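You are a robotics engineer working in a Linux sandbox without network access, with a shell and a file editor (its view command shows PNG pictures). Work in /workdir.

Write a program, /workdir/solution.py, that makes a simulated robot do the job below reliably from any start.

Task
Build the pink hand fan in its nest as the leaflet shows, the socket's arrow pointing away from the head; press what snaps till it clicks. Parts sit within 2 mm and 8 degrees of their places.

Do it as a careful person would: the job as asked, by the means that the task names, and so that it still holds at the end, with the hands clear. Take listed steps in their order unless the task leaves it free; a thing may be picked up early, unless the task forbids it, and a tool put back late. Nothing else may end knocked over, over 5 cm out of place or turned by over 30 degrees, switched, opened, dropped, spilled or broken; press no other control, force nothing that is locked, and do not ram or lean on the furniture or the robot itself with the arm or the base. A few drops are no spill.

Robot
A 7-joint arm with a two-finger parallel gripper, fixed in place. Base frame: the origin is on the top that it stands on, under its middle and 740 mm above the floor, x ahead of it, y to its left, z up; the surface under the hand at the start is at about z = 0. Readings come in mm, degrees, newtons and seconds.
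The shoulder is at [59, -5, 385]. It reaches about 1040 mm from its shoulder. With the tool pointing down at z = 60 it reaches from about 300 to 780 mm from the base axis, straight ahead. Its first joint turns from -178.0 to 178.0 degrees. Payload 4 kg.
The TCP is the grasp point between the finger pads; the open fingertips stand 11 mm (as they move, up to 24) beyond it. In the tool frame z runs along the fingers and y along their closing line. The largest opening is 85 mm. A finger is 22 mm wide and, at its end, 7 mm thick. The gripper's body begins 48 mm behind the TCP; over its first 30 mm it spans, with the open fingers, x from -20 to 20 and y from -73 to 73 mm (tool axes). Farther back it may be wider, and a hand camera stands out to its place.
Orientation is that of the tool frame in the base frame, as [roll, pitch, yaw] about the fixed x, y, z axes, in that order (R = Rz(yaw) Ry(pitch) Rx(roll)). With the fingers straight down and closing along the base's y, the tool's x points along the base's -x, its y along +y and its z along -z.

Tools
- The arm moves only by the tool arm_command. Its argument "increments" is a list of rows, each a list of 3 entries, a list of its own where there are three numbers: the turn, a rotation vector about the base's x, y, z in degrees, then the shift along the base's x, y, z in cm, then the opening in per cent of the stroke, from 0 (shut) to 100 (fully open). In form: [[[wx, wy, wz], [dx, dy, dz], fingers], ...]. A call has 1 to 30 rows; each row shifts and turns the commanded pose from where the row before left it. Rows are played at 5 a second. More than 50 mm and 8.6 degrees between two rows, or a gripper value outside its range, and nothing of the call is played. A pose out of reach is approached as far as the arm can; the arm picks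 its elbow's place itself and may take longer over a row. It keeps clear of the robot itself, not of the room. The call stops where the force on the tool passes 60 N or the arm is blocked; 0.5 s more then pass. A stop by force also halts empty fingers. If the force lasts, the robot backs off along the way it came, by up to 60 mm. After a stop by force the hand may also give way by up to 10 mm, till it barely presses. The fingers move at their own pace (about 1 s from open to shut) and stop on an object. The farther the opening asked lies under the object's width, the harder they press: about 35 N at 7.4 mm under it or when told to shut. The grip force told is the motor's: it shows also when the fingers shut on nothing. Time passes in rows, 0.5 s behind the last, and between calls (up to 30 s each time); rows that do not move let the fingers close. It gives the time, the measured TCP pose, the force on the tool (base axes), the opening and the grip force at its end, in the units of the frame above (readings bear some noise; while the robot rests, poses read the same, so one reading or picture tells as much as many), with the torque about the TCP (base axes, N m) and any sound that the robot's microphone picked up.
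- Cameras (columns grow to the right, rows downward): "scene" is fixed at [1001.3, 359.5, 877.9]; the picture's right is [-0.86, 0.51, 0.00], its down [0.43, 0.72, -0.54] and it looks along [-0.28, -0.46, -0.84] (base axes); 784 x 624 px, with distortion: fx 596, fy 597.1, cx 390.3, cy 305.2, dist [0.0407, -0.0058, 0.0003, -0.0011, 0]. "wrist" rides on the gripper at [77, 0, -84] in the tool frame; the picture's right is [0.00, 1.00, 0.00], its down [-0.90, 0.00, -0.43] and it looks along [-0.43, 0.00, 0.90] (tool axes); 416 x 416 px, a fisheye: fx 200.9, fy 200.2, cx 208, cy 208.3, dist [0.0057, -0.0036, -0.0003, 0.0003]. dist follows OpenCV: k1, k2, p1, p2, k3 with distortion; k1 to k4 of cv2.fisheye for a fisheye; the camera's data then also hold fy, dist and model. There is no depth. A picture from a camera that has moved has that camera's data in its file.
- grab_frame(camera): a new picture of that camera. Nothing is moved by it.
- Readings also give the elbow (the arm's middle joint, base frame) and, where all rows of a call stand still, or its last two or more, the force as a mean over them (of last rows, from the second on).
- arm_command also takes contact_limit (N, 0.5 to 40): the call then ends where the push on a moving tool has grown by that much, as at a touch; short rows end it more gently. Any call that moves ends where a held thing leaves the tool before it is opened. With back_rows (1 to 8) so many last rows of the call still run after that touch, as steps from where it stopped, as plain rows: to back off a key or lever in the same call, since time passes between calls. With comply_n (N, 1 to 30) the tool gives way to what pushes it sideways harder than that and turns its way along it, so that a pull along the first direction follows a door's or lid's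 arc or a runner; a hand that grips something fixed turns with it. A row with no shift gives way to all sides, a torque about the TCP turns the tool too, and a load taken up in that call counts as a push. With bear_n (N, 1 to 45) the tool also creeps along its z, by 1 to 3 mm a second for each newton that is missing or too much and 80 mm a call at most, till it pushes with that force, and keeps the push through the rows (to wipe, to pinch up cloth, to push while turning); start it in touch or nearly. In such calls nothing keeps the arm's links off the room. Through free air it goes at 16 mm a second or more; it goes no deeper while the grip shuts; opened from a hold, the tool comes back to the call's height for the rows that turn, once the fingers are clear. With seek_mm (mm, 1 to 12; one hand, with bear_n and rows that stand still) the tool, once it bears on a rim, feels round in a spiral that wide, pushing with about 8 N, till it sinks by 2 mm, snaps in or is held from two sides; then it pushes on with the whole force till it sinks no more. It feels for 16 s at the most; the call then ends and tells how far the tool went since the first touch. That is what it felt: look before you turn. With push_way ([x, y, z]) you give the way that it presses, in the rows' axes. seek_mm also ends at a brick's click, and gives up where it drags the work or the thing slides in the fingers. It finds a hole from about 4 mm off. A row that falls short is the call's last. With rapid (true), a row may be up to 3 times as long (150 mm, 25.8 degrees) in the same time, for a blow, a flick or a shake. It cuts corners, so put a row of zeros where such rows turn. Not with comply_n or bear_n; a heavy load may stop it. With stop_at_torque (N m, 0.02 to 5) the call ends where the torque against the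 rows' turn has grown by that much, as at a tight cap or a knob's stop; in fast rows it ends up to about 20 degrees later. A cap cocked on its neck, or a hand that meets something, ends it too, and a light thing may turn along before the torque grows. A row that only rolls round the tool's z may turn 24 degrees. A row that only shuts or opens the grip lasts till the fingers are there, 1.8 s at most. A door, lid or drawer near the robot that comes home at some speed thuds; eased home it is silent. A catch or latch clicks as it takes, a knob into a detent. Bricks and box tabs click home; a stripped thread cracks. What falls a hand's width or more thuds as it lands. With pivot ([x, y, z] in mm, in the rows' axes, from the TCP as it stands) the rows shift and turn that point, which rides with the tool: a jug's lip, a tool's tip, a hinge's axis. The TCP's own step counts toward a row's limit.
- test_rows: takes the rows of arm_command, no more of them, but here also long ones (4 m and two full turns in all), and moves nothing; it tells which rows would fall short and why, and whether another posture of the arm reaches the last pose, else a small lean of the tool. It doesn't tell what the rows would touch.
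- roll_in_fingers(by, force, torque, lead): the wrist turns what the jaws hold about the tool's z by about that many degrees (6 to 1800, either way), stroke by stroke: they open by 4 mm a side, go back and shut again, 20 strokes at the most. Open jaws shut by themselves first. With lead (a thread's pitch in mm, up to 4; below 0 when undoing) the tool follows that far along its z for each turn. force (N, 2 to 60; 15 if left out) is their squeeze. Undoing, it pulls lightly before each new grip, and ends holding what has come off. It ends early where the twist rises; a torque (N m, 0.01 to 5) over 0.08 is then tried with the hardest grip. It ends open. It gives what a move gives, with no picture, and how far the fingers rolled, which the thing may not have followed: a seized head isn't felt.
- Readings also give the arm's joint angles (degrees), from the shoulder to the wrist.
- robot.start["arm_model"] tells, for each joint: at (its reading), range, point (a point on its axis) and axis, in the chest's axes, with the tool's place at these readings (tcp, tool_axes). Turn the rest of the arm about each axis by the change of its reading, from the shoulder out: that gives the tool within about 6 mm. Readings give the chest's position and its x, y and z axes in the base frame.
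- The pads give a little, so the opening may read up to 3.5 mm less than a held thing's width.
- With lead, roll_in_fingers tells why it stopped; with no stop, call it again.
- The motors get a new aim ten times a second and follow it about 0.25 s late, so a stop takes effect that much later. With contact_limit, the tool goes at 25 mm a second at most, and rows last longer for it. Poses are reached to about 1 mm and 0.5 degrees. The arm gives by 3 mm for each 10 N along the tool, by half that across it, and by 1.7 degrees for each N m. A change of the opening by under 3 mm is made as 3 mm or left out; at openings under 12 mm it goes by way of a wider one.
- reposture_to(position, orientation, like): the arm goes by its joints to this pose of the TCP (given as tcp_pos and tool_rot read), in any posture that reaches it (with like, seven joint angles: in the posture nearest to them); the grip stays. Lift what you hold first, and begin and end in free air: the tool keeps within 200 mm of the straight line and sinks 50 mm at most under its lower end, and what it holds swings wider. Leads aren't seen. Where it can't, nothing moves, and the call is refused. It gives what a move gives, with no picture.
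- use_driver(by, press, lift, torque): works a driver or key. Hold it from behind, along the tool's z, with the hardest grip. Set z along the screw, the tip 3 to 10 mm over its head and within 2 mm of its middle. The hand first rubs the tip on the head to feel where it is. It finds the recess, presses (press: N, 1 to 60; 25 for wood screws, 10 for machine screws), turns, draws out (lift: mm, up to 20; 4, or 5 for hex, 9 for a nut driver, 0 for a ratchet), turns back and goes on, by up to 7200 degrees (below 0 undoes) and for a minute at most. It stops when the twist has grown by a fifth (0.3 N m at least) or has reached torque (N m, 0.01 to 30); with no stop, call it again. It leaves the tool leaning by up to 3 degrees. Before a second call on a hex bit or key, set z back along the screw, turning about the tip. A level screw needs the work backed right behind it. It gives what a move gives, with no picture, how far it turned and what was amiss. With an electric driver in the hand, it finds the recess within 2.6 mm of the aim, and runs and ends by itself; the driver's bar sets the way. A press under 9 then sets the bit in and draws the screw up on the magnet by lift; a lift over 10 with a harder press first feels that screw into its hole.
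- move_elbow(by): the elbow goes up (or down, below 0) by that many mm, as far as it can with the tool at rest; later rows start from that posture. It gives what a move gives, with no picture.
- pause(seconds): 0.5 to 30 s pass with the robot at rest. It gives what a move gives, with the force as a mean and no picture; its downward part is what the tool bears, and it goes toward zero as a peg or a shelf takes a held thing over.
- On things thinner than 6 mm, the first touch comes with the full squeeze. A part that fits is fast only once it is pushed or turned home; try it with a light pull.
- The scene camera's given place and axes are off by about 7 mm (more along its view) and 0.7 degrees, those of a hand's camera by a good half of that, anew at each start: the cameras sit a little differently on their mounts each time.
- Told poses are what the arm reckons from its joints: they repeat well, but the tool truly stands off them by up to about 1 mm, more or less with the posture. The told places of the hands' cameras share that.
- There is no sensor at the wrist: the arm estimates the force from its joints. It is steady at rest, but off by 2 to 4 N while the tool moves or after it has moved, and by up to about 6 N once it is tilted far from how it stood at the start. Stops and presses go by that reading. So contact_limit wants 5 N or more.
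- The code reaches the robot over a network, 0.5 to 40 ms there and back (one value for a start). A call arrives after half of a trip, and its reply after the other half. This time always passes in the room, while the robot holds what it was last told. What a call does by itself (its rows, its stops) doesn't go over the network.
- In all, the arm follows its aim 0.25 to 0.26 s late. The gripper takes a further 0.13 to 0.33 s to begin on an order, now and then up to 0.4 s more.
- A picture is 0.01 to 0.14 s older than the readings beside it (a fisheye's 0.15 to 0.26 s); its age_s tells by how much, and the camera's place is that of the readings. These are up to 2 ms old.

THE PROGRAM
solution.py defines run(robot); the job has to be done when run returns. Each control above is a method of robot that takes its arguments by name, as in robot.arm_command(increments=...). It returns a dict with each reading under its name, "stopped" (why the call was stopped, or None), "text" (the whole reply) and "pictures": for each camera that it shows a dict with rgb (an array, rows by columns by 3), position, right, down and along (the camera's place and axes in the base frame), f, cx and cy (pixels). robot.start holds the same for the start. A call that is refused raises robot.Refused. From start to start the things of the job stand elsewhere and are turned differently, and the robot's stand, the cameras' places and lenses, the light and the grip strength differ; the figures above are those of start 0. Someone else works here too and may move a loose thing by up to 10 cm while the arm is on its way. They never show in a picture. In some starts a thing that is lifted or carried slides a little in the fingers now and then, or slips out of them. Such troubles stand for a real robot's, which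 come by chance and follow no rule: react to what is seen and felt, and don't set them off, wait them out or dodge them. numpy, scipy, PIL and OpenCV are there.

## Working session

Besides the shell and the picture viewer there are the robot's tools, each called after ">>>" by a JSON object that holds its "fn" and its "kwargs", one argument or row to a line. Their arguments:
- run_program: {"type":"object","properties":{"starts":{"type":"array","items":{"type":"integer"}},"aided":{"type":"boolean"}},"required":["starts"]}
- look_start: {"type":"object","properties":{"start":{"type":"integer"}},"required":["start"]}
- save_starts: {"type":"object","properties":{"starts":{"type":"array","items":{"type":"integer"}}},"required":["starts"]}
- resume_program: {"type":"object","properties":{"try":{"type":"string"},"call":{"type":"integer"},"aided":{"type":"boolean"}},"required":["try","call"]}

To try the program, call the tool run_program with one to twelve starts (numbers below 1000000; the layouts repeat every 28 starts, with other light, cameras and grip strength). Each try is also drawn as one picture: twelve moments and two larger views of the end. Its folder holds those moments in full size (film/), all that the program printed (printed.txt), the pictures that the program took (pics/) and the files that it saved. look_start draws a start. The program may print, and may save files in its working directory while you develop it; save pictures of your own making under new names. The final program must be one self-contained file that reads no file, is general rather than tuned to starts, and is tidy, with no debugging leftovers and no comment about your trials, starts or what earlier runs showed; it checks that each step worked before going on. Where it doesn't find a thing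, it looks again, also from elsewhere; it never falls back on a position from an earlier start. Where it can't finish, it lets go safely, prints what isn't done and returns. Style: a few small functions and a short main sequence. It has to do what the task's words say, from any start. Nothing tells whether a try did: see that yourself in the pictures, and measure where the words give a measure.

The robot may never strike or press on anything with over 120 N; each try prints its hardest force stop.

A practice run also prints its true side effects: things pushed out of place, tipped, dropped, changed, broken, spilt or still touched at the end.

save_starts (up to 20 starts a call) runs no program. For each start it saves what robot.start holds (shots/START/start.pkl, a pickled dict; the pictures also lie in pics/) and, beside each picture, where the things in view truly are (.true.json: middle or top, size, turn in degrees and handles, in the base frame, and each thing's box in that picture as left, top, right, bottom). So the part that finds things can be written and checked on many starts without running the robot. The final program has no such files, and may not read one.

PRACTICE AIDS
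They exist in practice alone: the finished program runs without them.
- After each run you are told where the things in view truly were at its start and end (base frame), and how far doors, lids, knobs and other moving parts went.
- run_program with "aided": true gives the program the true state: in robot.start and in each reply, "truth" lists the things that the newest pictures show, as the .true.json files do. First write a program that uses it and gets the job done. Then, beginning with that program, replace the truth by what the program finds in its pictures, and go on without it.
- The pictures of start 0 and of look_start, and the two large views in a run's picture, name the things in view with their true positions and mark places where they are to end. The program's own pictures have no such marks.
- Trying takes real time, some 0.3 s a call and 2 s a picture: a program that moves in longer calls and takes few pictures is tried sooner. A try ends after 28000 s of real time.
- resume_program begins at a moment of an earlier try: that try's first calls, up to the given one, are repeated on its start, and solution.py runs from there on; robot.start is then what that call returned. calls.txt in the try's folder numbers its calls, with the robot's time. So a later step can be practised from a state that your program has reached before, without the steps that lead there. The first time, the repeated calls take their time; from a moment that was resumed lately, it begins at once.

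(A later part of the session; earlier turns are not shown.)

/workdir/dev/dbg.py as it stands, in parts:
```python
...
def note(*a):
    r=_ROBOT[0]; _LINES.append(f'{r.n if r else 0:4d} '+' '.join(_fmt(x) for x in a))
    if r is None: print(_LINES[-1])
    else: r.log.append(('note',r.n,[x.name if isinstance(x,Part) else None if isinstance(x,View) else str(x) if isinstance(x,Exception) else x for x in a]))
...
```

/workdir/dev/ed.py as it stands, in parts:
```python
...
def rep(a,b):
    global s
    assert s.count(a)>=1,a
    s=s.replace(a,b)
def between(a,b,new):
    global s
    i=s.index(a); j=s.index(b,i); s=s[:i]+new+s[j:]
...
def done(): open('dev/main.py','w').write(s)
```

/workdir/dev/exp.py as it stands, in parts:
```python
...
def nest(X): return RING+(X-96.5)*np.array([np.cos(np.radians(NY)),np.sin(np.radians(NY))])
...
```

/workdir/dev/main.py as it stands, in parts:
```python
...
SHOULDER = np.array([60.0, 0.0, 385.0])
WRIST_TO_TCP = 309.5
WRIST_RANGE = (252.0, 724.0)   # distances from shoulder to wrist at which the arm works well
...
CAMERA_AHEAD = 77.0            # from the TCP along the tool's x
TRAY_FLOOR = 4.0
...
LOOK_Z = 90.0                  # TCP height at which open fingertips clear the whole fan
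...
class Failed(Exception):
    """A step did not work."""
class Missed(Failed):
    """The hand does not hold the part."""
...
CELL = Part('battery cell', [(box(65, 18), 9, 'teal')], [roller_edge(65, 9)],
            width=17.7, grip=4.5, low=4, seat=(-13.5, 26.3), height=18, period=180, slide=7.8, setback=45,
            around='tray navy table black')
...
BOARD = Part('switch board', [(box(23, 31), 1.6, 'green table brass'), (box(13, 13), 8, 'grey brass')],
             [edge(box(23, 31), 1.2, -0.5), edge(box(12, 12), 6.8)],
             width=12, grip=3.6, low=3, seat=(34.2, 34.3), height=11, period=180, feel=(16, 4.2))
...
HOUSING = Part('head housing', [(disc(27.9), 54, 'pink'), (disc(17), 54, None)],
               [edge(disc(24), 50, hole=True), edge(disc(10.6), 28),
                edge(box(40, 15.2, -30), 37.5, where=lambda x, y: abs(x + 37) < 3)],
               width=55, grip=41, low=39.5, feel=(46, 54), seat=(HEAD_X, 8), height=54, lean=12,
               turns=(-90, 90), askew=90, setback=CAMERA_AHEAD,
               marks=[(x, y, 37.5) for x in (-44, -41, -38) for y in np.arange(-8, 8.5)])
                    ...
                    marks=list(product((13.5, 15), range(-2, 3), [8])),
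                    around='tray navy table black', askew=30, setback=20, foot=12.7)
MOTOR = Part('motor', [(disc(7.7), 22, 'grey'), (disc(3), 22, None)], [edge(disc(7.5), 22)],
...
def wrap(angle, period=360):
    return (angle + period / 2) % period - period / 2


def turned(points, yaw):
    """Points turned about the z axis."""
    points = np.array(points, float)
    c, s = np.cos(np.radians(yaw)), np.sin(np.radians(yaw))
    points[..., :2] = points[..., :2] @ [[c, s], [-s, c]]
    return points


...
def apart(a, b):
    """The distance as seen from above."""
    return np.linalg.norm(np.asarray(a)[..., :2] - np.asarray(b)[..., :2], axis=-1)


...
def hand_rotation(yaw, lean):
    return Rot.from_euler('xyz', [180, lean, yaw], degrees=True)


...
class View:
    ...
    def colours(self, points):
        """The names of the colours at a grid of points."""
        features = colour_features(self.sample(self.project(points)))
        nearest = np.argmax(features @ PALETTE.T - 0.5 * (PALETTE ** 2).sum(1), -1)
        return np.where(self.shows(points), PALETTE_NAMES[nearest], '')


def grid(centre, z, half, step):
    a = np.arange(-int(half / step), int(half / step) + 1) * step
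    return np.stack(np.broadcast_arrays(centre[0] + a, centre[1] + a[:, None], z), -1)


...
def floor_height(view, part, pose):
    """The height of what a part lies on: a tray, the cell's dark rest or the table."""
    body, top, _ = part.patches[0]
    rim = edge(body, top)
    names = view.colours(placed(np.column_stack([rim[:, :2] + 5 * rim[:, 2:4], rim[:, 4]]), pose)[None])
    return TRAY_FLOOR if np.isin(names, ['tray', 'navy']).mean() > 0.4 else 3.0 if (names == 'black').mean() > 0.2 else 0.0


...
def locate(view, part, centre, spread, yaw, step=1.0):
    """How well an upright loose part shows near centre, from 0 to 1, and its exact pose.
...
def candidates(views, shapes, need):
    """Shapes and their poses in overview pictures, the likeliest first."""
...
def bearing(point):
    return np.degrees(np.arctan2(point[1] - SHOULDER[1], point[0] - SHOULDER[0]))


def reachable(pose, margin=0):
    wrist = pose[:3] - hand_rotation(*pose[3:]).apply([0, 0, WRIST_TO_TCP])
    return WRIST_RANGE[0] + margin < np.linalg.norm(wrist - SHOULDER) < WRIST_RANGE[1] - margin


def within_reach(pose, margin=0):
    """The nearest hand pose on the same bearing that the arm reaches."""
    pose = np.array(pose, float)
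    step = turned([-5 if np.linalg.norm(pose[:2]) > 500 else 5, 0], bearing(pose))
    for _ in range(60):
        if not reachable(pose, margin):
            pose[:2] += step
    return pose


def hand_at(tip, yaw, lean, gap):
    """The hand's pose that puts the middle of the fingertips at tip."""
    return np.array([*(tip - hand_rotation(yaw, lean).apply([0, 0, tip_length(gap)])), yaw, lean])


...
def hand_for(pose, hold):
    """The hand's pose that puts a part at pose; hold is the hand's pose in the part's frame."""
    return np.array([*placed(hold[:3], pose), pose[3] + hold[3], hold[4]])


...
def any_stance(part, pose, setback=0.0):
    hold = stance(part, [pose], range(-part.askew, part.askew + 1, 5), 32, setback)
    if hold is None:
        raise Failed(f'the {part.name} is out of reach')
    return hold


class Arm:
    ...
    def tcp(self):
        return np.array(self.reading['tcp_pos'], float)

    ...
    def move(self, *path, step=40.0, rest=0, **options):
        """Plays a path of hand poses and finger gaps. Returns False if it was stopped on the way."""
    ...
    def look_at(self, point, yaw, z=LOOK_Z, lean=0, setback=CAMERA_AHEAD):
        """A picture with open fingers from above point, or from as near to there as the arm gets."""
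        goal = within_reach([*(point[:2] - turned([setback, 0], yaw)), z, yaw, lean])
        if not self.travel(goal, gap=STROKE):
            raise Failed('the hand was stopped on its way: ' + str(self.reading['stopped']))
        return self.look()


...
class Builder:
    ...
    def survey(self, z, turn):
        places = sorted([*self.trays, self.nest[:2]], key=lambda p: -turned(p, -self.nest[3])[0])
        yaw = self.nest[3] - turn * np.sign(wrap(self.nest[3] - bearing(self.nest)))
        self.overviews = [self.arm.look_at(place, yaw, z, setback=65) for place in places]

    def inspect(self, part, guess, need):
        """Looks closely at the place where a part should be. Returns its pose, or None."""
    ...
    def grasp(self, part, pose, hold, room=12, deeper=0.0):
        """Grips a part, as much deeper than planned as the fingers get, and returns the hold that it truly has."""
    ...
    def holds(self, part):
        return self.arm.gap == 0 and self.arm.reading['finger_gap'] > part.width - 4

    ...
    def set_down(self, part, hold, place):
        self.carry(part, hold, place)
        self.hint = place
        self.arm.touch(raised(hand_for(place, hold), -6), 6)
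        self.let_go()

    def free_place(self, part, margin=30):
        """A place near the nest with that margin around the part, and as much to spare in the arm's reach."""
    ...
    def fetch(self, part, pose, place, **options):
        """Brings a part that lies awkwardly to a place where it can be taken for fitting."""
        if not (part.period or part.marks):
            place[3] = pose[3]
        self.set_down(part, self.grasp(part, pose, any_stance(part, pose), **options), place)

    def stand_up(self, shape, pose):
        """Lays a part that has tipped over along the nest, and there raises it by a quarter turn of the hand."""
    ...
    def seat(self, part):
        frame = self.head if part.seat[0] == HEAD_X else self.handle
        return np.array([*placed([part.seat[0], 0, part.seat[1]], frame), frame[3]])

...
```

```bash
cd /workdir && sed -n 460,900p dev/main.py; cat dev/dbg.py; cat dev/x4.py; cat dev/ed.py
```

```text
            pose[:2] += step
    return pose


def hand_at(tip, yaw, lean, gap):
    """The hand's pose that puts the middle of the fingertips at tip."""
    return np.array([*(tip - hand_rotation(yaw, lean).apply([0, 0, tip_length(gap)])), yaw, lean])


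def raised(pose, by=0.0, to=None):
    return np.array([*pose[:2], pose[2] + by if to is None else to, *pose[3:]])


def hand_for(pose, hold):
    """The hand's pose that puts a part at pose; hold is the hand's pose in the part's frame."""
    return np.array([*placed(hold[:3], pose), pose[3] + hold[3], hold[4]])


def stance(part, poses, turns, most_lean, setback=0.0):
    """The least leaning hold with which the hand reaches a part at all those poses, or None."""
    def twist(turn):
        return max(abs(wrap(pose[3] + turn - bearing(pose))) for pose in poses)

    def cost(option):
        askew = abs(wrap(option[0], 180)) * (2.5 if part.period else 0.02)
        return abs(option[1]) + askew + 40 * (abs(option[0]) > 90) + 0.002 * twist(option[0])

    turns = [turn + half for turn in turns for half in (0, 180) if twist(turn + half) <= 175]
    for turn, lean in sorted(product(turns, range(-most_lean, most_lean + 1, 2)), key=cost):
        height = max(part.grip, part.low + 11 * abs(np.sin(np.radians(lean)))) if lean else part.grip
        hold = hand_at(turned([-setback, 0, height], turn), turn, lean, part.width)
        if all(reachable(raised(hand_for(pose, hold), up)) for pose in poses for up in (0, 100)):
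            return hold


def any_stance(part, pose, setback=0.0):
    hold = stance(part, [pose], range(-part.askew, part.askew + 1, 5), 32, setback)
    if hold is None:
        raise Failed(f'the {part.name} is out of reach')
    return hold


class Arm:
    """Moves the hand through poses. It keeps track of what the arm was last told, as rows are relative."""

    def __init__(self, robot):
        self.robot, self.reading = robot, robot.start
        self.gap = robot.start['finger_gap']
        self.mount, self.gains, self.clicked = np.zeros(6), None, False
        self.resync()

    @property
    def tcp(self):
        return np.array(self.reading['tcp_pos'], float)

    @property
    def rotation(self):
        return Rot.from_euler('xyz', self.reading['tool_rot'], degrees=True)

    @property
    def tip(self):
        return self.tcp + self.rotation.apply([0, 0, tip_length(self.reading['finger_gap'])])

    def resync(self):
        self.aim, self.aim_rotation, self.moves = self.tcp, self.rotation, 1
        _, lean, yaw = self.reading['tool_rot']
        wrist = bearing(self.tcp) + self.reading['joint angles'][6]
        self.pose = np.array([*self.tcp, wrist + wrap(yaw - wrist), lean])

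    def rows_to(self, goal, step):
        goal = np.array(goal, float)
        goal[3] = bearing(goal) + wrap(goal[3] - bearing(goal))
        way = goal - self.pose
        count = int(np.ceil(max(np.linalg.norm(way[:3]) / step, np.linalg.norm(way[3:]) / 7.5, 1)))
        for pose in np.linspace(self.pose, goal, count + 1)[1:]:
            rotation = hand_rotation(*pose[3:])
            turn = (rotation * self.aim_rotation.inv()).as_rotvec(degrees=True)
            yield [turn.tolist(), ((pose[:3] - self.aim) / 10).tolist(), self.opening]
            self.aim, self.aim_rotation = pose[:3], rotation
        self.pose = goal

    @property
    def opening(self):
        return float(np.clip(100 * self.gap / STROKE, 0, 100))

    def move(self, *path, step=40.0, rest=0, **options):
        """Plays a path of hand poses and finger gaps. Returns False if it was stopped on the way."""
        rows, still = [], [[0, 0, 0], [0, 0, 0]]
        for item in path:
            if np.ndim(item):
                rows += self.rows_to(item, step)
            else:
                self.gap = item
                rows.append(still + [self.opening])
        rows += [still + [self.opening]] * rest
        for i in range(0, len(rows), 30):
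            self.reading = self.robot.arm_command(increments=rows[i:i + 30], **options)
            self.clicked |= 'snap' in self.reading['text'].partition('heard')[2]
            if self.reading['stopped'] or 'out of reach' in self.reading['text']:
                self.resync()
                return False
        if not options and any(np.ndim(item) for item in path):
            self.moves = min(self.moves + 1, 6)
            self.aim = self.aim + (self.tcp - self.aim) / self.moves
            slip = (self.rotation * self.aim_rotation.inv()).as_rotvec()
            self.aim_rotation = Rot.from_rotvec(slip / self.moves) * self.aim_rotation
        return True

    def travel(self, goal, height=LOOK_Z, gap=None, step=40, rest=3):
        """Goes up, across at that height or more, and down to goal."""
        height = max(height, goal[2], self.pose[2])
        path = [raised(self.pose, to=height)] if height > self.pose[2] + 2 else []
        path += [] if gap is None else [gap]
        path += [within_reach(raised(goal, to=height))] + ([goal] if goal[2] < height else [])
        return self.move(*path, step=step, rest=rest)

    def touch(self, goal, force=7):
        """Goes slowly to goal till it meets that force."""
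        self.move(goal, step=4, contact_limit=force)

    def push(self, force):
        """Pushes down on what the hand touches. It aims a little inwards, as the arm gives outwards."""
        give = 0.8 * force + 6
        self.touch(self.pose + [*turned([-0.2 * give, 0], bearing(self.pose)), -give, 0, 0], force)

    def seek(self, force):
        """Feels round for the seat with what the hand holds, and pushes it in."""
        self.move(rest=3, bear_n=force, seek_mm=3, push_way=[0, 0, -1])
        self.resync()

    def swing_to(self, point):
        """Goes high above a point, with little twisting of the wrist."""
        twist = np.clip(self.pose[3] - bearing(self.pose), -165, 165)
        self.move(within_reach([*point[:2], HIGH_Z, bearing(point) + twist, 0], margin=30))

    def unwind(self, yaw):
        """Takes the posture with the elbow up and the wrist least twisted."""
        turn = bearing(self.tcp)
        self.reading = self.robot.reposture_to(position=self.tcp.tolist(), orientation=[180, 0, wrap(yaw)],
                                               like=[turn, 40, 0, 80, 0, 60, wrap(yaw - turn)])
        self.resync()

    def look(self):
        view = View(self.robot.grab_frame(camera='wrist')['pictures']['wrist'], self.reading, self.mount, self.gains)
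        self.gains = view.gains
        return view

    def look_at(self, point, yaw, z=LOOK_Z, lean=0, setback=CAMERA_AHEAD):
        """A picture with open fingers from above point, or from as near to there as the arm gets."""
        goal = within_reach([*(point[:2] - turned([setback, 0], yaw)), z, yaw, lean])
        if not self.travel(goal, gap=STROKE):
            raise Failed('the hand was stopped on its way: ' + str(self.reading['stopped']))
        return self.look()


# ---------------------------------------------------------------- the job

class Builder:
    def __init__(self, robot):
        self.robot, self.arm = robot, Arm(robot)
        self.trays, self.overviews, self.built = [], [], []
        self.nest = self.handle = self.head = None   # the frames in which the seats are given
        self.lie = 0.0                               # the yaw of the last part found
        self.hint = None                             # where the present part was last known to be
        self.level = 0.0                             # the error in the heights that the hand feels at the nest

    def find_nest(self):
        """Finds the trays and, roughly, the nest between them. Ends with the hand high above it."""
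        arm, picture = self.arm, self.robot.start['pictures']['scene']
        arm.move(raised(arm.pose, to=max(HIGH_Z, arm.pose[2])))
        for place in ((380, 0), (380, -200), (380, 200), None):
            scene = View(picture)
            self.trays = find_trays(scene)
            if len(self.trays) == 2:
                score, pose = match(scene, NEST, np.mean(self.trays, 0), 250, 3)
                note('nest', self.trays, score, pose)
                if score > 0.4:
                    arm.swing_to(pose)
                    arm.unwind(pose[3])
                    return pose
            if place:
                arm.swing_to(place)
                picture = self.robot.grab_frame(camera='scene')['pictures']['scene']
        raise Failed('the nest and its trays were not found')

    def calibrate(self, pose):
        """Measures the nest from several sides, and with it how the wrist camera sits on its mount."""
        arm, views = self.arm, []
        for x, turn, z, lean in ((70, 0, 135, 0), (130, 0, 90, 0), (70, -70, 90, 0), (90, 45, 90, 0), (90, 0, 90, 20)):
            yaw = pose[3] + turn * np.sign(wrap(pose[3] - bearing(pose)))
            views.append(arm.look_at(placed([x, 0, 0], pose), yaw, z, lean))
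            if len(views) == 1:
                pose = refine(views, NEST, match(views[0], NEST, pose, 40, 1.5)[1], (0, 1, 2, 3), reaches=(10, 6, 3))[0]
                pose[2] = 0
        self.nest, arm.mount, share = refine(views, NEST, pose, mount=arm.mount, reaches=(12, 8, 5, 3, 2, 1.5))
        note('calibrated', self.nest, arm.mount, share)
        if share < 0.5:
            raise Failed('the nest could not be measured')
        self.handle = self.head = self.nest
        self.lie = self.nest[3]

    def survey(self, z, turn):
        places = sorted([*self.trays, self.nest[:2]], key=lambda p: -turned(p, -self.nest[3])[0])
        yaw = self.nest[3] - turn * np.sign(wrap(self.nest[3] - bearing(self.nest)))
        self.overviews = [self.arm.look_at(place, yaw, z, setback=65) for place in places]

    def inspect(self, part, guess, need):
        """Looks closely at the place where a part should be. Returns its pose, or None."""
        for _ in range(3):
            guess = np.array([*guess[:2], TRAY_FLOOR, self.lie + wrap(guess[3] - self.lie, 180) * bool(part.period)])
            try:
                turn, lean = any_stance(part, guess, part.setback)[3:]
                view = self.arm.look_at(guess, guess[3] + turn, LOOK_Z + 10 * (part is HOUSING), lean,
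                                        part.setback - 24 * np.sin(np.radians(lean)))
            except Failed as trouble:
                note('odd', trouble)
                return None
            quality, pose = locate(view, part, guess, 35, self.lie)
            note('fit', part.name, quality, pose)
            if quality < need:
                return None
            if apart(pose, guess) < 15:
                return pose
            guess = pose

    def guesses(self, part):
        """Shapes and places to look for, each with how well it has to show there. Takes new overviews as needed."""
        shapes = (part, *part.fallen)
        if self.hint is not None:
            yield from ((shape, self.hint, 0.47) for shape in shapes)
        yield from ((part, pose, 0.47) for _, pose in candidates(self.overviews, [part], 0.42))
        for z, turn, need in ((150, 0, 0.47), (190, 25, 0.35)):
            self.survey(z, turn)
            yield from ((shape, pose, need) for shape, pose in candidates(self.overviews, shapes, need - 0.08))

    def find(self, part):
        """The shape in which a loose part lies, and its pose."""
        for shape, guess, need in self.guesses(part):
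            pose = self.inspect(shape, guess, need)
            if pose is not None:
                self.hint, self.lie = pose, pose[3]
                return shape, pose
        raise Failed(f'the {part.name} was not found')

    def grasp(self, part, pose, hold, room=12, deeper=0.0):
        """Grips a part, as much deeper than planned as the fingers get, and returns the hold that it truly has."""
        arm, hand = self.arm, hand_for(pose, hold)
        deeper = 8 if part.ledge and not hold[4] else deeper
        arm.travel(raised(hand, part.height - part.grip + 6), gap=part.width + room, rest=0)
        arm.touch(raised(hand, -deeper), 6 if deeper else 8)
        if arm.tcp[2] < hand[2] + 2:
            arm.move(0, rest=1)
            note('grasp', part.name, arm.tcp - hand[:3], arm.reading['finger_gap'], arm.reading['ft_force'])
            if abs(arm.reading['finger_gap'] - part.width) < (4 if part.period and wrap(hold[3], 180) else 2.5):
                return hold + [*turned(turned(arm.tcp - hand[:3], -hand[3]) * [1, 0, 1], hold[3]), 0, 0]
        note('odd grasp', part.name, arm.tcp - hand[:3], arm.reading['finger_gap'])
        arm.move(part.width + room, raised(arm.pose, to=max(LOOK_Z, arm.pose[2] + 20)))
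        raise Missed(f'the {part.name} could not be gripped')

    def holds(self, part):
        return self.arm.gap == 0 and self.arm.reading['finger_gap'] > part.width - 4

    def clearance(self, part, start, goal):
        """The height at which a part passes over the loose parts and what is built on its way."""
        way = np.linspace(start[:2], goal[:2], 30)
        passed = [other for other in self.built if apart(way, self.seat(other)).min() < radius(other) + radius(part) + 10]
        return 7 + max([LOOSE_TOP] + [other.seat[1] + other.height for other in passed])

    def carry(self, part, hold, place):
        """Carries the held part to above a place, or lets it down where it is if it can't get there."""
        arm, hand = self.arm, hand_for(place, hold)
        top = self.clearance(part, arm.tip, hand) + hold[2] + 11 * abs(np.sin(np.radians(hold[4])))
        top = max(top, arm.pose[2] + 15)
        arrived = arm.move(raised(arm.pose, 12), raised(arm.pose, to=top), step=15) and arm.travel(raised(hand, to=top), top, step=25)
        note('carried', part.name, arm.reading['stopped'], arm.reading['finger_gap'])
        if not arrived or not self.holds(part):
            self.hint = np.array([*arm.tip, arm.pose[3] - hold[3]])
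            if self.holds(part):
                arm.touch(raised(arm.pose, to=hold[2] - 3), 6)
                self.let_go()
            raise Missed(f'the {part.name} was lost on its way')

    def let_go(self, spare=4.0):
        arm = self.arm
        arm.move(arm.reading['finger_gap'] + spare, rest=1)
        arm.move(raised(arm.pose, 12), raised(arm.pose, 30), step=12)

    def set_down(self, part, hold, place):
        self.carry(part, hold, place)
        self.hint = place
        self.arm.touch(raised(hand_for(place, hold), -6), 6)
        self.let_go()

    def free_place(self, part, margin=30):
        """A place near the nest with that margin around the part, and as much to spare in the arm's reach."""
        ground = 'tray' if part is BOARD else 'table'   # the board has the table's colour
        points = grid(self.nest, TRAY_FLOOR * (ground == 'tray'), 240, 2)
        free = self.arm.look_at(self.nest, self.nest[3], 150, setback=65).colours(points) == ground
        free = cv2.medianBlur(np.uint8(np.pad(free[2:-2, 2:-2], 2)), 3)
        room = 2 * cv2.distanceTransform(free, cv2.DIST_L2, 5)
        value = np.minimum(room, part.width / 2 + margin) - 0.1 * apart(points, self.nest)
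        value[abs(apart(points, SHOULDER) - np.mean(WRIST_RANGE)) > np.ptp(WRIST_RANGE) / 2 - margin] = -999
        best = np.unravel_index(value.argmax(), value.shape)
        note('free place', turned(points[best] - self.nest[:3], -self.nest[3]), room[best])
        return np.array([*points[best], self.nest[3]])

    def fetch(self, part, pose, place, **options):
        """Brings a part that lies awkwardly to a place where it can be taken for fitting."""
        if not (part.period or part.marks):
            place[3] = pose[3]
        self.set_down(part, self.grasp(part, pose, any_stance(part, pose), **options), place)

    def stand_up(self, shape, pose):
        """Lays a part that has tipped over along the nest, and there raises it by a quarter turn of the hand."""
        lying, standing = (hand_at([0, 0, z], 0, lean, shape.width) for z, lean in ((shape.height / 2, 35), (shape.foot, -55)))
        place = self.free_place(shape, 50)
        if all(reachable(hand_for(place + [0, 0, 0, 180], hold)) for hold in (lying, standing)):
            place[3] += 180
        self.fetch(shape, pose, place)
        pose = self.inspect(shape, place, 0.4)
        if pose is None or abs(wrap(pose[3] - place[3])) > 40:
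            raise Missed(f'the {shape.name} did not stay where it was laid')
        self.grasp(shape, pose, lying)
        self.set_down(shape, standing, place)

    def seat(self, part):
        frame = self.head if part.seat[0] == HEAD_X else self.handle
        return np.array([*placed([part.seat[0], 0, part.seat[1]], frame), frame[3]])

    def insert(self, part, hand):
        """Lowers the held part into its seat, feeling for it if need be. Returns whether it went in."""
        arm = self.arm

        def stuck(by=3.2 if part.snaps else 1.5):
            return self.holds(part) and not arm.clicked and arm.tcp[2] > hand[2] + by

        arm.touch(raised(hand, part.slide or -8))
        note('touch', part.name, turned(arm.tcp - hand[:3], -self.nest[3]) - [0, 0, part.slide])
        if stuck() and arm.reading['stopped']:
            arm.seek(22 if part.firm else 12)
            note('odd sought', part.name, turned(arm.tcp - hand[:3], -self.nest[3]))
        if part.firm and self.holds(part) and not arm.clicked and not stuck():
            arm.push(25)
            note('push', part.name, turned(arm.tcp - hand[:3], -self.nest[3]), arm.clicked)
        return not (stuck(part.slide + 1) if part.slide else stuck())

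    def press(self, part, force):
        """Presses on the part in its seat with the fingertips. Returns how far it stands above its place."""
        arm, (gap, height) = self.arm, part.feel or (0, part.height)
        hand = hand_at(self.seat(part)[:3] + [0, 0, height], arm.pose[3], 0, gap)
        arm.travel(raised(hand, 15), hand[2] + 15, gap)
        arm.touch(raised(hand, -8))
        if arm.tcp[2] < hand[2] + 5:
            arm.push(force)
        proud = arm.tcp[2] - hand[2] - self.level
        note('pressed', part.name, proud)
        arm.move(raised(arm.pose, 20))
        return proud

    def align(self, part):
        """Measures how the shell or the housing sits, as the parts that follow go into it."""
        seat = self.seat(part)
        view = self.arm.look_at(seat, seat[3], LOOK_Z + 10 * (part is HOUSING), setback=max(part.setback, 20))
        pose, _, share = refine([view], part, seat, (0, 1, 3) if part.period else (0, 1), reaches=(3, 2, 1.5))
        note('check', part.name, turned(pose - seat, -seat[3]), share)
        if share > 0.6 and apart(pose, seat) < 2.5:
            frame = np.array([*(pose[:2] - turned([part.seat[0], 0], pose[3])), 0, pose[3]])
            self.handle, self.head = (frame, self.head) if part is SHELL else (self.handle, frame)

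    def deliver(self, part):
        """Takes a loose part to its seat or, where that can't be done yet, lays it ready for that."""
        (shape, pose), seat = self.find(part), self.seat(part)
        if shape is not part:
            return self.stand_up(shape, pose)
        hold = stance(part, [pose, seat], part.turns, part.lean)
        if hold is None:
            return self.fetch(part, pose, self.free_place(part))
        hold = self.grasp(part, pose, hold)
        self.carry(part, hold, seat)
        hook(self, part, hold, seat)
        if not self.insert(part, hand_for(seat, hold)):
            note('odd put back', part.name)
            return self.set_down(part, hold, pose)
        self.hint = seat
        self.let_go(part.spare)

    def settle(self, part):
        """Presses home a part that was left at its seat. Returns whether it is home; if it stands proud, takes it out."""
        self.hint = None
        proud = 0 if part.snaps and self.arm.clicked else self.press(part, 35 if part.snaps else 10)
        if self.arm.clicked if part.snaps else -1.5 < proud < 2.2:
            self.level += proud * (part is SHELL)
            return True
        note('odd take out', part.name, proud)
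        if proud > -1.5:
            place, pose = self.free_place(part), self.seat(part) + [0, 0, proud + part.slide, 0]
            self.fetch(part, pose, place, room=part.spare + 2, deeper=max(proud, 0))
        return False

    def fit(self, part):
        """Works on a part till it is home."""
        if part in (BLOCK, MOTOR, COVER):
            self.align(HOUSING if part is MOTOR else SHELL)
        self.hint, self.arm.clicked = None, False
        for _ in range(14):
            try:
                if self.hint is None or apart(self.hint, self.seat(part)) > 45:
                    self.deliver(part)
                elif self.settle(part):
                    return self.built.append(part)
            except Missed as trouble:
                print(f'Trying again, as {trouble}.')
        raise Failed(f'the {part.name} would not go home')

    def withdraw(self):
        """Lets down what the hand may still hold, and takes the hand clear of the work."""
        arm = self.arm
        if arm.gap == 0 and arm.reading['finger_gap'] > 2:
            arm.touch(raised(arm.pose, to=arm.tcp[2] - arm.tip[2] + 2), 6)
            self.let_go()
        arm.move(within_reach(raised(arm.pose, to=200)))


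def run(robot):
    builder = Builder(robot)
    try:
        builder.calibrate(builder.find_nest())
        for part in STEPS:
            builder.fit(part)
        print('The fan is built.')
    except (Failed, robot.Refused) as trouble:
        print(f'Not done, as {trouble}. Still to fit: ' + ', '.join(part.name for part in STEPS[len(builder.built):]))
    builder.withdraw()

import time as _time, pickle as _pickle, traceback as _tb
_LOG=[]; _ROBOT=[None]; _T0=_time.process_time()
def _fmt(a):
    if isinstance(a,Part): return a.name
    if isinstance(a,View): return '<view>'
    if isinstance(a,(float,np.floating)): return f'{a:.2f}'
    if isinstance(a,(np.ndarray,list,tuple)):
        try: return '['+' '.join(f'{v:.1f}' if abs(v)>=100 else f'{v:.2f}' for v in np.ravel(np.array(a,float)))+']'
        except Exception: return str(a)
    return str(a)
_LINES=[]
def note(*a):
    r=_ROBOT[0]; _LINES.append(f'{r.n if r else 0:4d} '+' '.join(_fmt(x) for x in a))
    if r is None: print(_LINES[-1])
    else: r.log.append(('note',r.n,[x.name if isinstance(x,Part) else None if isinstance(x,View) else str(x) if isinstance(x,Exception) else x for x in a]))
class _Spy:
    def __init__(s,robot): s._r=robot; s.start=robot.start; s.Refused=robot.Refused; s.n=0; s.log=[]
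    def __getattr__(s,name):
        f=getattr(s._r,name)
        def call(**k):
            out=f(**k); s.n+=1
            s.log.append((name,s.n,k,{a:b for a,b in out.items() if a!='pictures'}))
            t=out['text']; st=out['stopped']
            if st and 'by as much as was asked' not in st: note('STOP',st[:200])
            if 'heard' in t: note('HEARD',t.partition('heard')[2].split('\n')[0][:60])
            if 'out of reach' in t: note('REACH')
            return out
        return call
_run=run
def run(robot):
    r=_ROBOT[0]=_Spy(robot)
    try: _run(r)
    except Exception: print(_tb.format_exc()[-900:])
    finally:
        _LINES.append(f'cpu {_time.process_time()-_T0:.0f}')
        open('log.txt','w').write('\n'.join(_LINES)+'\n'); _pickle.dump(r.log,open('log.pkl','wb'))
def hook(*a): pass


def _run(robot):
    """lays the motor on its side at various places, then lets the program recover it"""
    b=Builder(robot); b.calibrate(b.find_nest()); arm=b.arm
    rng=np.random.default_rng(int(robot.start['tcp_pos'][0]*10))
    for k in range(3):
        b.hint=None
        shape,pose=b.find(MOTOR)
        while shape is not MOTOR:
            b.stand_up(shape,pose); shape,pose=b.find(MOTOR)
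        hold=b.grasp(MOTOR,pose,any_stance(MOTOR,pose))
        p=placed([rng.uniform(-40,260),rng.choice([-1,1])*rng.uniform(70,110),0],b.nest)
        hand=within_reach([*p[:2],95,bearing(p)+rng.uniform(-100,100),-10],20)
        arm.travel(raised(hand,25),120); arm.move(raised(np.r_[hand[:4],-45],-25),rest=2); arm.move(25,rest=5)
        b.hint=np.array([*arm.tip,0])
        try:
            shape,pose=b.find(MOTOR); print('found',shape is MOTOR,np.round(pose))
            if shape is not MOTOR: b.stand_up(shape,pose)
            shape,pose=b.find(MOTOR); print('then',shape is MOTOR,np.round(pose))
        except Failed as e: print(e)
s=open('dev/main.py').read()
def rep(a,b):
    global s
    assert s.count(a)>=1,a
    s=s.replace(a,b)
def between(a,b,new):
    global s
    i=s.index(a); j=s.index(b,i); s=s[:i]+new+s[j:]
import atexit
def done(): open('dev/main.py','w').write(s)
```

```bash
cd /workdir && ls; ls -d */ | head -30; cat dev/w7.py; cat dev/summ.py; grep -h "fit motor" tries/0{28,29,30,31,32}*/log.txt 2>/dev/null | awk '{print $4}' | sort | tr '\n' ' '
```

```text
dev
pics
runs
shots
solution.py
start0
v
dev/
pics/
runs/
shots/
start0/
v/
exec(open('dev/ds.py').read())
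ims=[]
for pat in sys.argv[1:]:
  for run in sorted(glob.glob(f'runs/{pat}*')):
    P=pics(run); g=view(P[0]).gains
    for o in P:
        t=things(o).get('small motor')
        if t and t['tilt']>45 and np.linalg.norm(np.array(t['centre'][:2])-o['cam']['position'][:2])<45 and o['cam']['position'][2]<200:
            v=view(o,g); c=np.array(t['centre']); q,p=locate(v,TIPPED_MOTOR,c+[5,-7,0],35,0)
            if p is None: continue
            im=overlay(v,TIPPED_MOTOR,p,22,4); cc=v.project(p[:3]+[0,0,8])-22
            for m in v.project(placed(TIPPED_MOTOR.marks,p)): cv2.circle(im,tuple(np.int32((m-cc)*4)),1,(255,0,0),-1)
            ims.append(label(im,f"{run[-2:]}:{o['n']} {q:.2f}"))
save('v/a.png',mgrid(ims[:32],8))
import sys,pickle,glob,re,numpy as np
sys.path.insert(0,'dev')
for d in sorted(glob.glob(f'runs/{sys.argv[1]}*')):
    try: L=open(d+'/log.txt').read().split('\n')
    except Exception as e: print(d,'no log'); continue
    out=[]
    for l in L:
        w=l.split()
        if len(w)<2: continue
        nums=[float(x) for x in re.findall(r'-?\d+\.\d+',l)]
        k=w[1]; show=False
        if k in('STOP','REACH','lost','odd'): show=True
        if k=='HEARD' and 'snap' not in l: show=True
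        if k=='fit' and nums[0]<.56: show=True
        if k=='match' and nums[0]<.55: show=True
        if k=='touch' and nums[2]>2.3: show=True
        if k=='push' and (nums[2]>1.4 or 'False' in l): show=True
        if k=='check' and (max(abs(nums[0])-(2 if 'block' in l else 0),abs(nums[1]))>1.6 or nums[-1]<.5): show=True
        if k=='grasp' and abs(nums[2])>(3 if 'ring' in l else 1.6): show=True
        if k=='pressed' and abs(nums[0])>1.0: show=True
        if k=='calibrated' and nums[-1]<.93: show=True
        if show: out.append(l.strip())
    n=sum(' grasp ' in l for l in L); print('==',d,'grasps',n,L[-2],open(d+'/printed.txt').read().strip()[:70]); print('\n'.join('   '+o for o in out[:int(sys.argv[2]) if len(sys.argv)>2 else 14]))
```

```bash
cd /workdir && grep -h "fit motor" runs/0{28,29,30,31,32}*/log.txt 2>/dev/null | awk '{print $4}' | sort | tr '\n' ' '; echo; cat dev/ds.py; ls runs | tail -30; cat dev/w6.py
```

```text
0.00 0.00 0.00 0.00 0.00 0.00 0.12 0.12 0.13 0.14 0.14 0.14 0.14 0.15 0.15 0.16 0.16 0.16 0.17 0.18 0.21 0.21 0.21 0.22 0.22 0.22 0.23 0.29 0.30 0.30 0.30 0.35 0.41 0.42 0.49 0.59 0.65 0.70 0.77 0.80 0.81 0.82 0.82 0.82 0.83 0.83 0.83 0.84 0.85 0.86 0.87 0.87 0.88 0.88 0.89 0.89 0.89 0.89 0.89 0.89 0.90 0.90 0.90 0.91 0.91 0.91 0.91 0.91 0.91 0.91 0.92 0.92 0.92 0.92 0.92 0.93 0.93 0.93 0.93 0.93 0.93 0.93 0.93 0.93 0.94 0.94 0.94 0.94 0.95 0.95 
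exec(open("dev/slide.py").read().split("\nif __na"+"me__")[0])
def note(*a): pass
def dataset(pattern,tag):
    for run in sorted(glob.glob(f'runs/{pattern}*')):
        if not os.path.exists(run+'/log.pkl'): continue
        P=pics(run); g=view(P[0]).gains
        for o in tagged(P,tag):
            n=[n for n in o['notes'] if n[0]==tag][0]; part=BY[n[1]]; t=things(o).get(NAMES[part])
            tp=None
            if t:
                tp=np.array([*t['centre'],t['yaw']],float)
                if part is HOUSING: tp[:2]+=turned([10,0],tp[3])
            yield run[5:],o,n,part,tp,(lambda o=o,g=g:view(o,g))
def residuals(v,part,p):
    out=[]
    for k,rows in enumerate(part.edges):
        own,px,ac=measure_edge(v,rows,p,2.5)
        if not len(own): out.append([np.nan]*4); continue
        P=placed(own,p); r=((px-v.project(P))*ac).sum(1)
        i=np.argmin(np.linalg.norm(own[:,None,:2]-rows[None,:,:2],axis=-1),1); n=np.c_[turned(rows[i,2:4],p[3]),0*r]
        g=((v.project(P+n)-v.project(P))*ac).sum(1)
        q=np.round(np.arctan2(rows[i,3],rows[i,2])/(np.pi/2))%4
        out.append([np.median((r/g)[q==j]) if (q==j).any() else np.nan for j in range(4)])
    return out
def overlay(v,part,p,half=22,k=6):
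    c=v.project(p[:3]+[0,0,part.height/2]); x0,y0=c-half
    M=np.array([[k,0,-x0*k],[0,k,-y0*k]]); im=cv2.warpAffine(v.rgb.clip(0,255).astype(np.uint8),M,(2*half*k,)*2,flags=cv2.INTER_CUBIC)
    for rows in part.edges:
        for q in v.project(edge_points(v,rows,p)[0]): cv2.circle(im,tuple(np.int32((q-[x0,y0])*k)),1,(255,255,0),-1)
    return im
025_start7
026_start1
026_start14
026_start15
026_start8
027_start1
027_start14
027_start15
027_start8
028_start0
029_start1
029_start8
030_start17
030_start18
030_start19
030_start20
030_start21
030_start22
030_start23
030_start24
030_start25
030_start26
030_start27
031_start15
031_start17
031_start25
031_start5
032_start17
032_start4
032_start9
exec(open('dev/ds.py').read())
ims=[]; cases=[]
for f in sorted(glob.glob('runs/025_*/drops.pkl')):
    for s in pickle.load(open(f,'rb')):
        t=s['truth']
        if t and s['part']=='motor':
            v=View(s['pic'],s['reading'],s['mount'],s['gains']); cases.append((v,t))
for pat,n0 in (('030_start17',205),('031_start17',150),('027_start15',160)):
    P=pics('runs/'+pat); g=view(P[0]).gains
    for o in P:
        t=things(o).get('small motor')
        if o['n']>=n0 and t and np.linalg.norm(np.array(t['centre'][:2])-o['cam']['position'][:2])<170: cases.append((view(o,g),t))
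for v,t in cases:
    c=np.array(t['centre']); q,p=locate(v,TIPPED_MOTOR,c+[5,-7,0],35,0); s,_=match(v,TIPPED_MOTOR,c+[5,-7,0],35); q2,_=locate(v,MOTOR,c+[5,-7,0],35,0)
    print(f"tilt {t['tilt']} z{v.origin[2]:.0f} d{np.linalg.norm(c[:2]-v.origin[:2]):.0f} match {s:.2f} q {q:.2f} upright {q2:.2f}", None if p is None else (turned(c[:2]-p[:2],-p[3]),p[2:]))
    if p is not None and t['tilt']>45: ims.append(label(overlay(v,TIPPED_MOTOR,p,22,5),f'{q:.2f}'))
save('v/a.png',mgrid(ims,6))
```

```bash
cd /workdir && cat runs/032_start17/log.txt | cut -c1-170; cat runs/032_start17/printed.txt
```

```text
   1 nest [690.7 117.7 651.3 -401.9] 0.71 [719.0 -169.1 0.00 90.00]
  13 calibrated [713.6 -163.9 0.00 89.84] [0.27 -0.30 -0.22 0.75 2.98 -5.62] 0.99
  19 candidate motor 0.95 [762.3 197.1 4.00 0.00]
  19 candidate motor 0.59 [656.7 -310.7 0.00 0.00]
  19 candidate motor 0.54 [675.4 -241.0 0.00 0.35]
  19 candidate motor 0.43 [710.0 -25.17 3.00 3.83]
  19 candidate motor 0.41 [766.7 200.1 4.00 106.8]
  21 fit motor 0.92 [762.0 196.9 4.00 89.84]
  24 grasp motor [-0.22 0.13 0.46] 16.00 [-1.70 -1.20 1.00]
  29 fit motor 0.30 [655.1 -127.7 0.00 89.84]
  31 fit motor 0.41 [677.9 -131.4 3.00 -90.15]
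  31 candidate motor 0.95 [762.3 197.1 4.00 0.00]
  31 candidate motor 0.59 [656.7 -310.7 0.00 0.00]
  33 fit motor 0.00 [727.3 182.1 0.00 0.00]
  35 fit motor 0.16 [655.6 -318.1 4.00 89.84]
  41 candidate motor 0.61 [655.9 -124.8 0.00 56.07]
  41 candidate motor 0.58 [657.1 -310.8 0.00 0.00]
  41 candidate motor 0.47 [683.5 -241.8 3.00 -29.61]
  43 fit motor 0.65 [655.2 -124.0 0.00 51.37]
  45 free place [99.71 100.3 0.00] 52.33
  47 odd grasp motor [0.58 0.11 3.75] 28.10
  48 candidate motor 0.58 [657.1 -310.8 0.00 0.00]
  50 fit motor 0.15 [655.1 -318.7 4.00 51.37]
  56 candidate motor 0.71 [656.2 -124.6 0.00 55.80]
  56 candidate motor 0.66 [653.7 -321.4 0.00 0.00]
  56 candidate motor 0.51 [675.5 -241.1 0.00 -1.93]
  56 candidate motor 0.47 [717.6 -23.79 3.00 172.3]
  58 fit motor 0.70 [655.6 -123.2 3.00 50.53]
  60 free place [99.71 100.3 0.00] 52.34
  63 STOP stopped in row 2: the held thing left the tool; the commanded pose is now the measured one
  63 grasp motor [3.46 -0.42 8.85] 0.00 [-1.00 -0.20 1.50]
  63 odd grasp motor [3.46 -0.42 8.85] 0.00
cpu 9
found False [ 655. -124.    0.   51.]
the motor could not be gripped
Traceback (most recent call last):
  File "solution.py", line 925, in run
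    try: _run(r)
         ~~~~^^^
  File "solution.py", line 941, in _run
    b.stand_up(shape,pose); shape,pose=b.find(MOTOR)
    ~~~~~~~~~~^^^^^^^^^^^^
  File "solution.py", line 778, in stand_up
    self.fetch(shape, pose, place)
    ~~~~~~~~~~^^^^^^^^^^^^^^^^^^^^
  File "solution.py", line 770, in fetch
    self.set_down(part, self.grasp(part, pose, any_stance(part, pose), **options), place)
                        ~~~~~~~~~~^^^^^^^^^^^^^^^^^^^^^^^^^^^^^^^^^^^^^^^^^^^^^^^
  File "solution.py", line 717, in grasp
    raise Missed(f'the {part.name} could not be gripped')
<run_path>.Missed: the motor could not be gripped
```

```bash
cd /workdir && cat > /tmp/e1.py <<'EOF'
exec(open('dev/ed.py').read())
rep("around='tray navy table black', askew=30, setback=20, foot=12.7)","around='tray navy table black', askew=30, setback=CAMERA_AHEAD, foot=12.7)")
rep("""    return TRAY_FLOOR if np.isin(names, ['tray', 'navy']).mean() > 0.4 else 3.0 if (names == 'black').mean() > 0.2 else 0.0
""","""    if np.isin(names, ['tray', 'navy']).mean() > 0.4:
        return TRAY_FLOOR
    return 3.0 if part is CELL and (names == 'black').mean() > 0.2 else 0.0
""")
between("def reachable(pose","def within_reach",'''def reachable(pose, margin=0, shifts=0):
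    """Whether the arm reaches a hand pose, or that pose with each of the shifts."""
    wrist = shifts + pose[:3] - hand_rotation(*pose[3:]).apply([0, 0, WRIST_TO_TCP])
    distance = np.linalg.norm(wrist - SHOULDER, axis=-1)
    return (WRIST_RANGE[0] + margin < distance) & (distance < WRIST_RANGE[1] - margin)


''')
between("    def inspect(self","    def grasp(self",'''    def inspect(self, part, shape, guess, need):
        """Looks closely at the place where a part should be. Returns the shape in which it lies and its pose, or None."""
        for _ in range(3):
            guess = np.array([*guess[:2], TRAY_FLOOR, self.lie + wrap(guess[3] - self.lie, 180) * bool(shape.period)])
            try:
                turn, lean = any_stance(shape, guess, shape.setback)[3:]
                view = self.arm.look_at(guess, guess[3] + turn, LOOK_Z + 10 * (part is HOUSING), lean,
                                        shape.setback - 24 * np.sin(np.radians(lean)))
            except Failed as trouble:
                note('odd', trouble)
                return None
            quality, pose, shape = max(((*locate(view, kind, guess, 35, self.lie), kind) for kind in (part, *part.fallen)),
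                                       key=lambda found: found[0])
            note('fit', part.name, quality, pose, shape is part)
            if quality < need:
                return None
            if apart(pose, guess) < 15:
                return shape, pose
            guess = pose

    def guesses(self, part):
        """Shapes and places to look for, each with how well it has to show there. Takes new overviews as needed."""
        if self.hint is not None:
            yield part, self.hint, 0.47
        yield from ((part, pose, 0.47) for _, pose in candidates(self.overviews, [part], 0.42))
        for z, turn, need in ((150, 0, 0.47), (190, 25, 0.35)):
            self.survey(z, turn)
            yield from ((shape, pose, need) for shape, pose in candidates(self.overviews, (part, *part.fallen), need - 0.08))

    def find(self, part):
        """The shape in which a loose part lies, and its pose."""
        for shape, guess, need in self.guesses(part):
            found = self.inspect(part, shape, guess, need)
            if found:
                self.hint, self.lie = found[1], found[1][3]
                return found
        raise Failed(f'the {part.name} was not found')

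''')
rep("        if arm.tcp[2] < hand[2] + 2:\n            arm.move(0, rest=1)","        if arm.tcp[2] < hand[2] + (7 if part.foot else 2):\n            arm.move(0, rest=1)")
between("    def free_place(self","    def fetch(self",'''    def free_place(self, part, yaw, holds=None):
        """A place near the nest with room around the part, which the arm reaches well with each of those holds."""
        ground = 'tray' if part is BOARD else 'table'   # the board has the table's colour
        points = grid(self.nest, TRAY_FLOOR * (ground == 'tray'), 240, 2)
        free = self.arm.look_at(self.nest, self.nest[3], 150, setback=65).colours(points) == ground
        free = cv2.medianBlur(np.uint8(np.pad(free[2:-2, 2:-2], 2)), 3)
        room = 2 * cv2.distanceTransform(free, cv2.DIST_L2, 5)
        value = np.minimum(room, part.width / 2 + (50 if holds else 30)) - 0.1 * apart(points, self.nest)
        for hold, z in product(holds or [hand_at([0, 0, part.grip], 0, 0, part.width)], (0, 100)):
            value[~reachable(hand_for(np.array([0, 0, z, yaw]), hold), 30, points)] -= 100
        best = np.unravel_index(value.argmax(), value.shape)
        note('free place', turned(points[best] - self.nest[:3], -self.nest[3]), room[best], value[best])
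        return np.array([*points[best], yaw])

''')
rep("""        if not (part.period or part.marks):
            place[3] = pose[3]
        self.set_down(part, self.grasp(part, pose, any_stance(part, pose), **options), place)
""","""        self.set_down(part, self.grasp(part, pose, any_stance(part, pose), **options), place)
""")
between("    def stand_up(self","    def seat(self",'''    def stand_up(self, part, shape, pose):
        """Lays a part that has tipped over along the nest, and there raises it by swinging the hand over it."""
        lying, standing = (hand_at([0, 0, z], 0, lean, shape.width) for z, lean in ((shape.height / 2, 35), (shape.foot, -40)))
        yaw = self.nest[3] + 180 * (abs(wrap(self.nest[3] - bearing(self.nest))) > 45)
        place = self.free_place(shape, yaw, (lying, standing))
        self.fetch(shape, pose, place)
        seen, pose = self.inspect(part, shape, place, 0.4) or (None, None)
        if seen is not shape or abs(wrap(pose[3] - yaw)) > 40:
            raise Missed(f'the {part.name} did not stay as it was laid')
        self.grasp(shape, pose, lying)
        self.set_down(shape, standing, place)
        self.arm.move(within_reach([*self.arm.pose[:2], 130, self.arm.pose[3], 0]))

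''')
rep("return self.stand_up(shape, pose)","return self.stand_up(part, shape, pose)")
rep("return self.fetch(part, pose, self.free_place(part))","return self.fetch(part, pose, self.free_place(part, seat[3] if part.period or part.marks else pose[3]))")
rep("""            place, pose = self.free_place(part), self.seat(part) + [0, 0, proud + part.slide, 0]
            self.fetch(part, pose, place, room""","""            pose = self.seat(part) + [0, 0, proud + part.slide, 0]
            self.fetch(part, pose, self.free_place(part, pose[3]), room""")
done()
EOF
python /tmp/e1.py && sed -i 's/b.stand_up(shape,pose)/b.stand_up(MOTOR,shape,pose)/' dev/x4.py && cat dev/main.py dev/dbg.py > solution.py && python -c "import solution"
```

```text
(no output)
```

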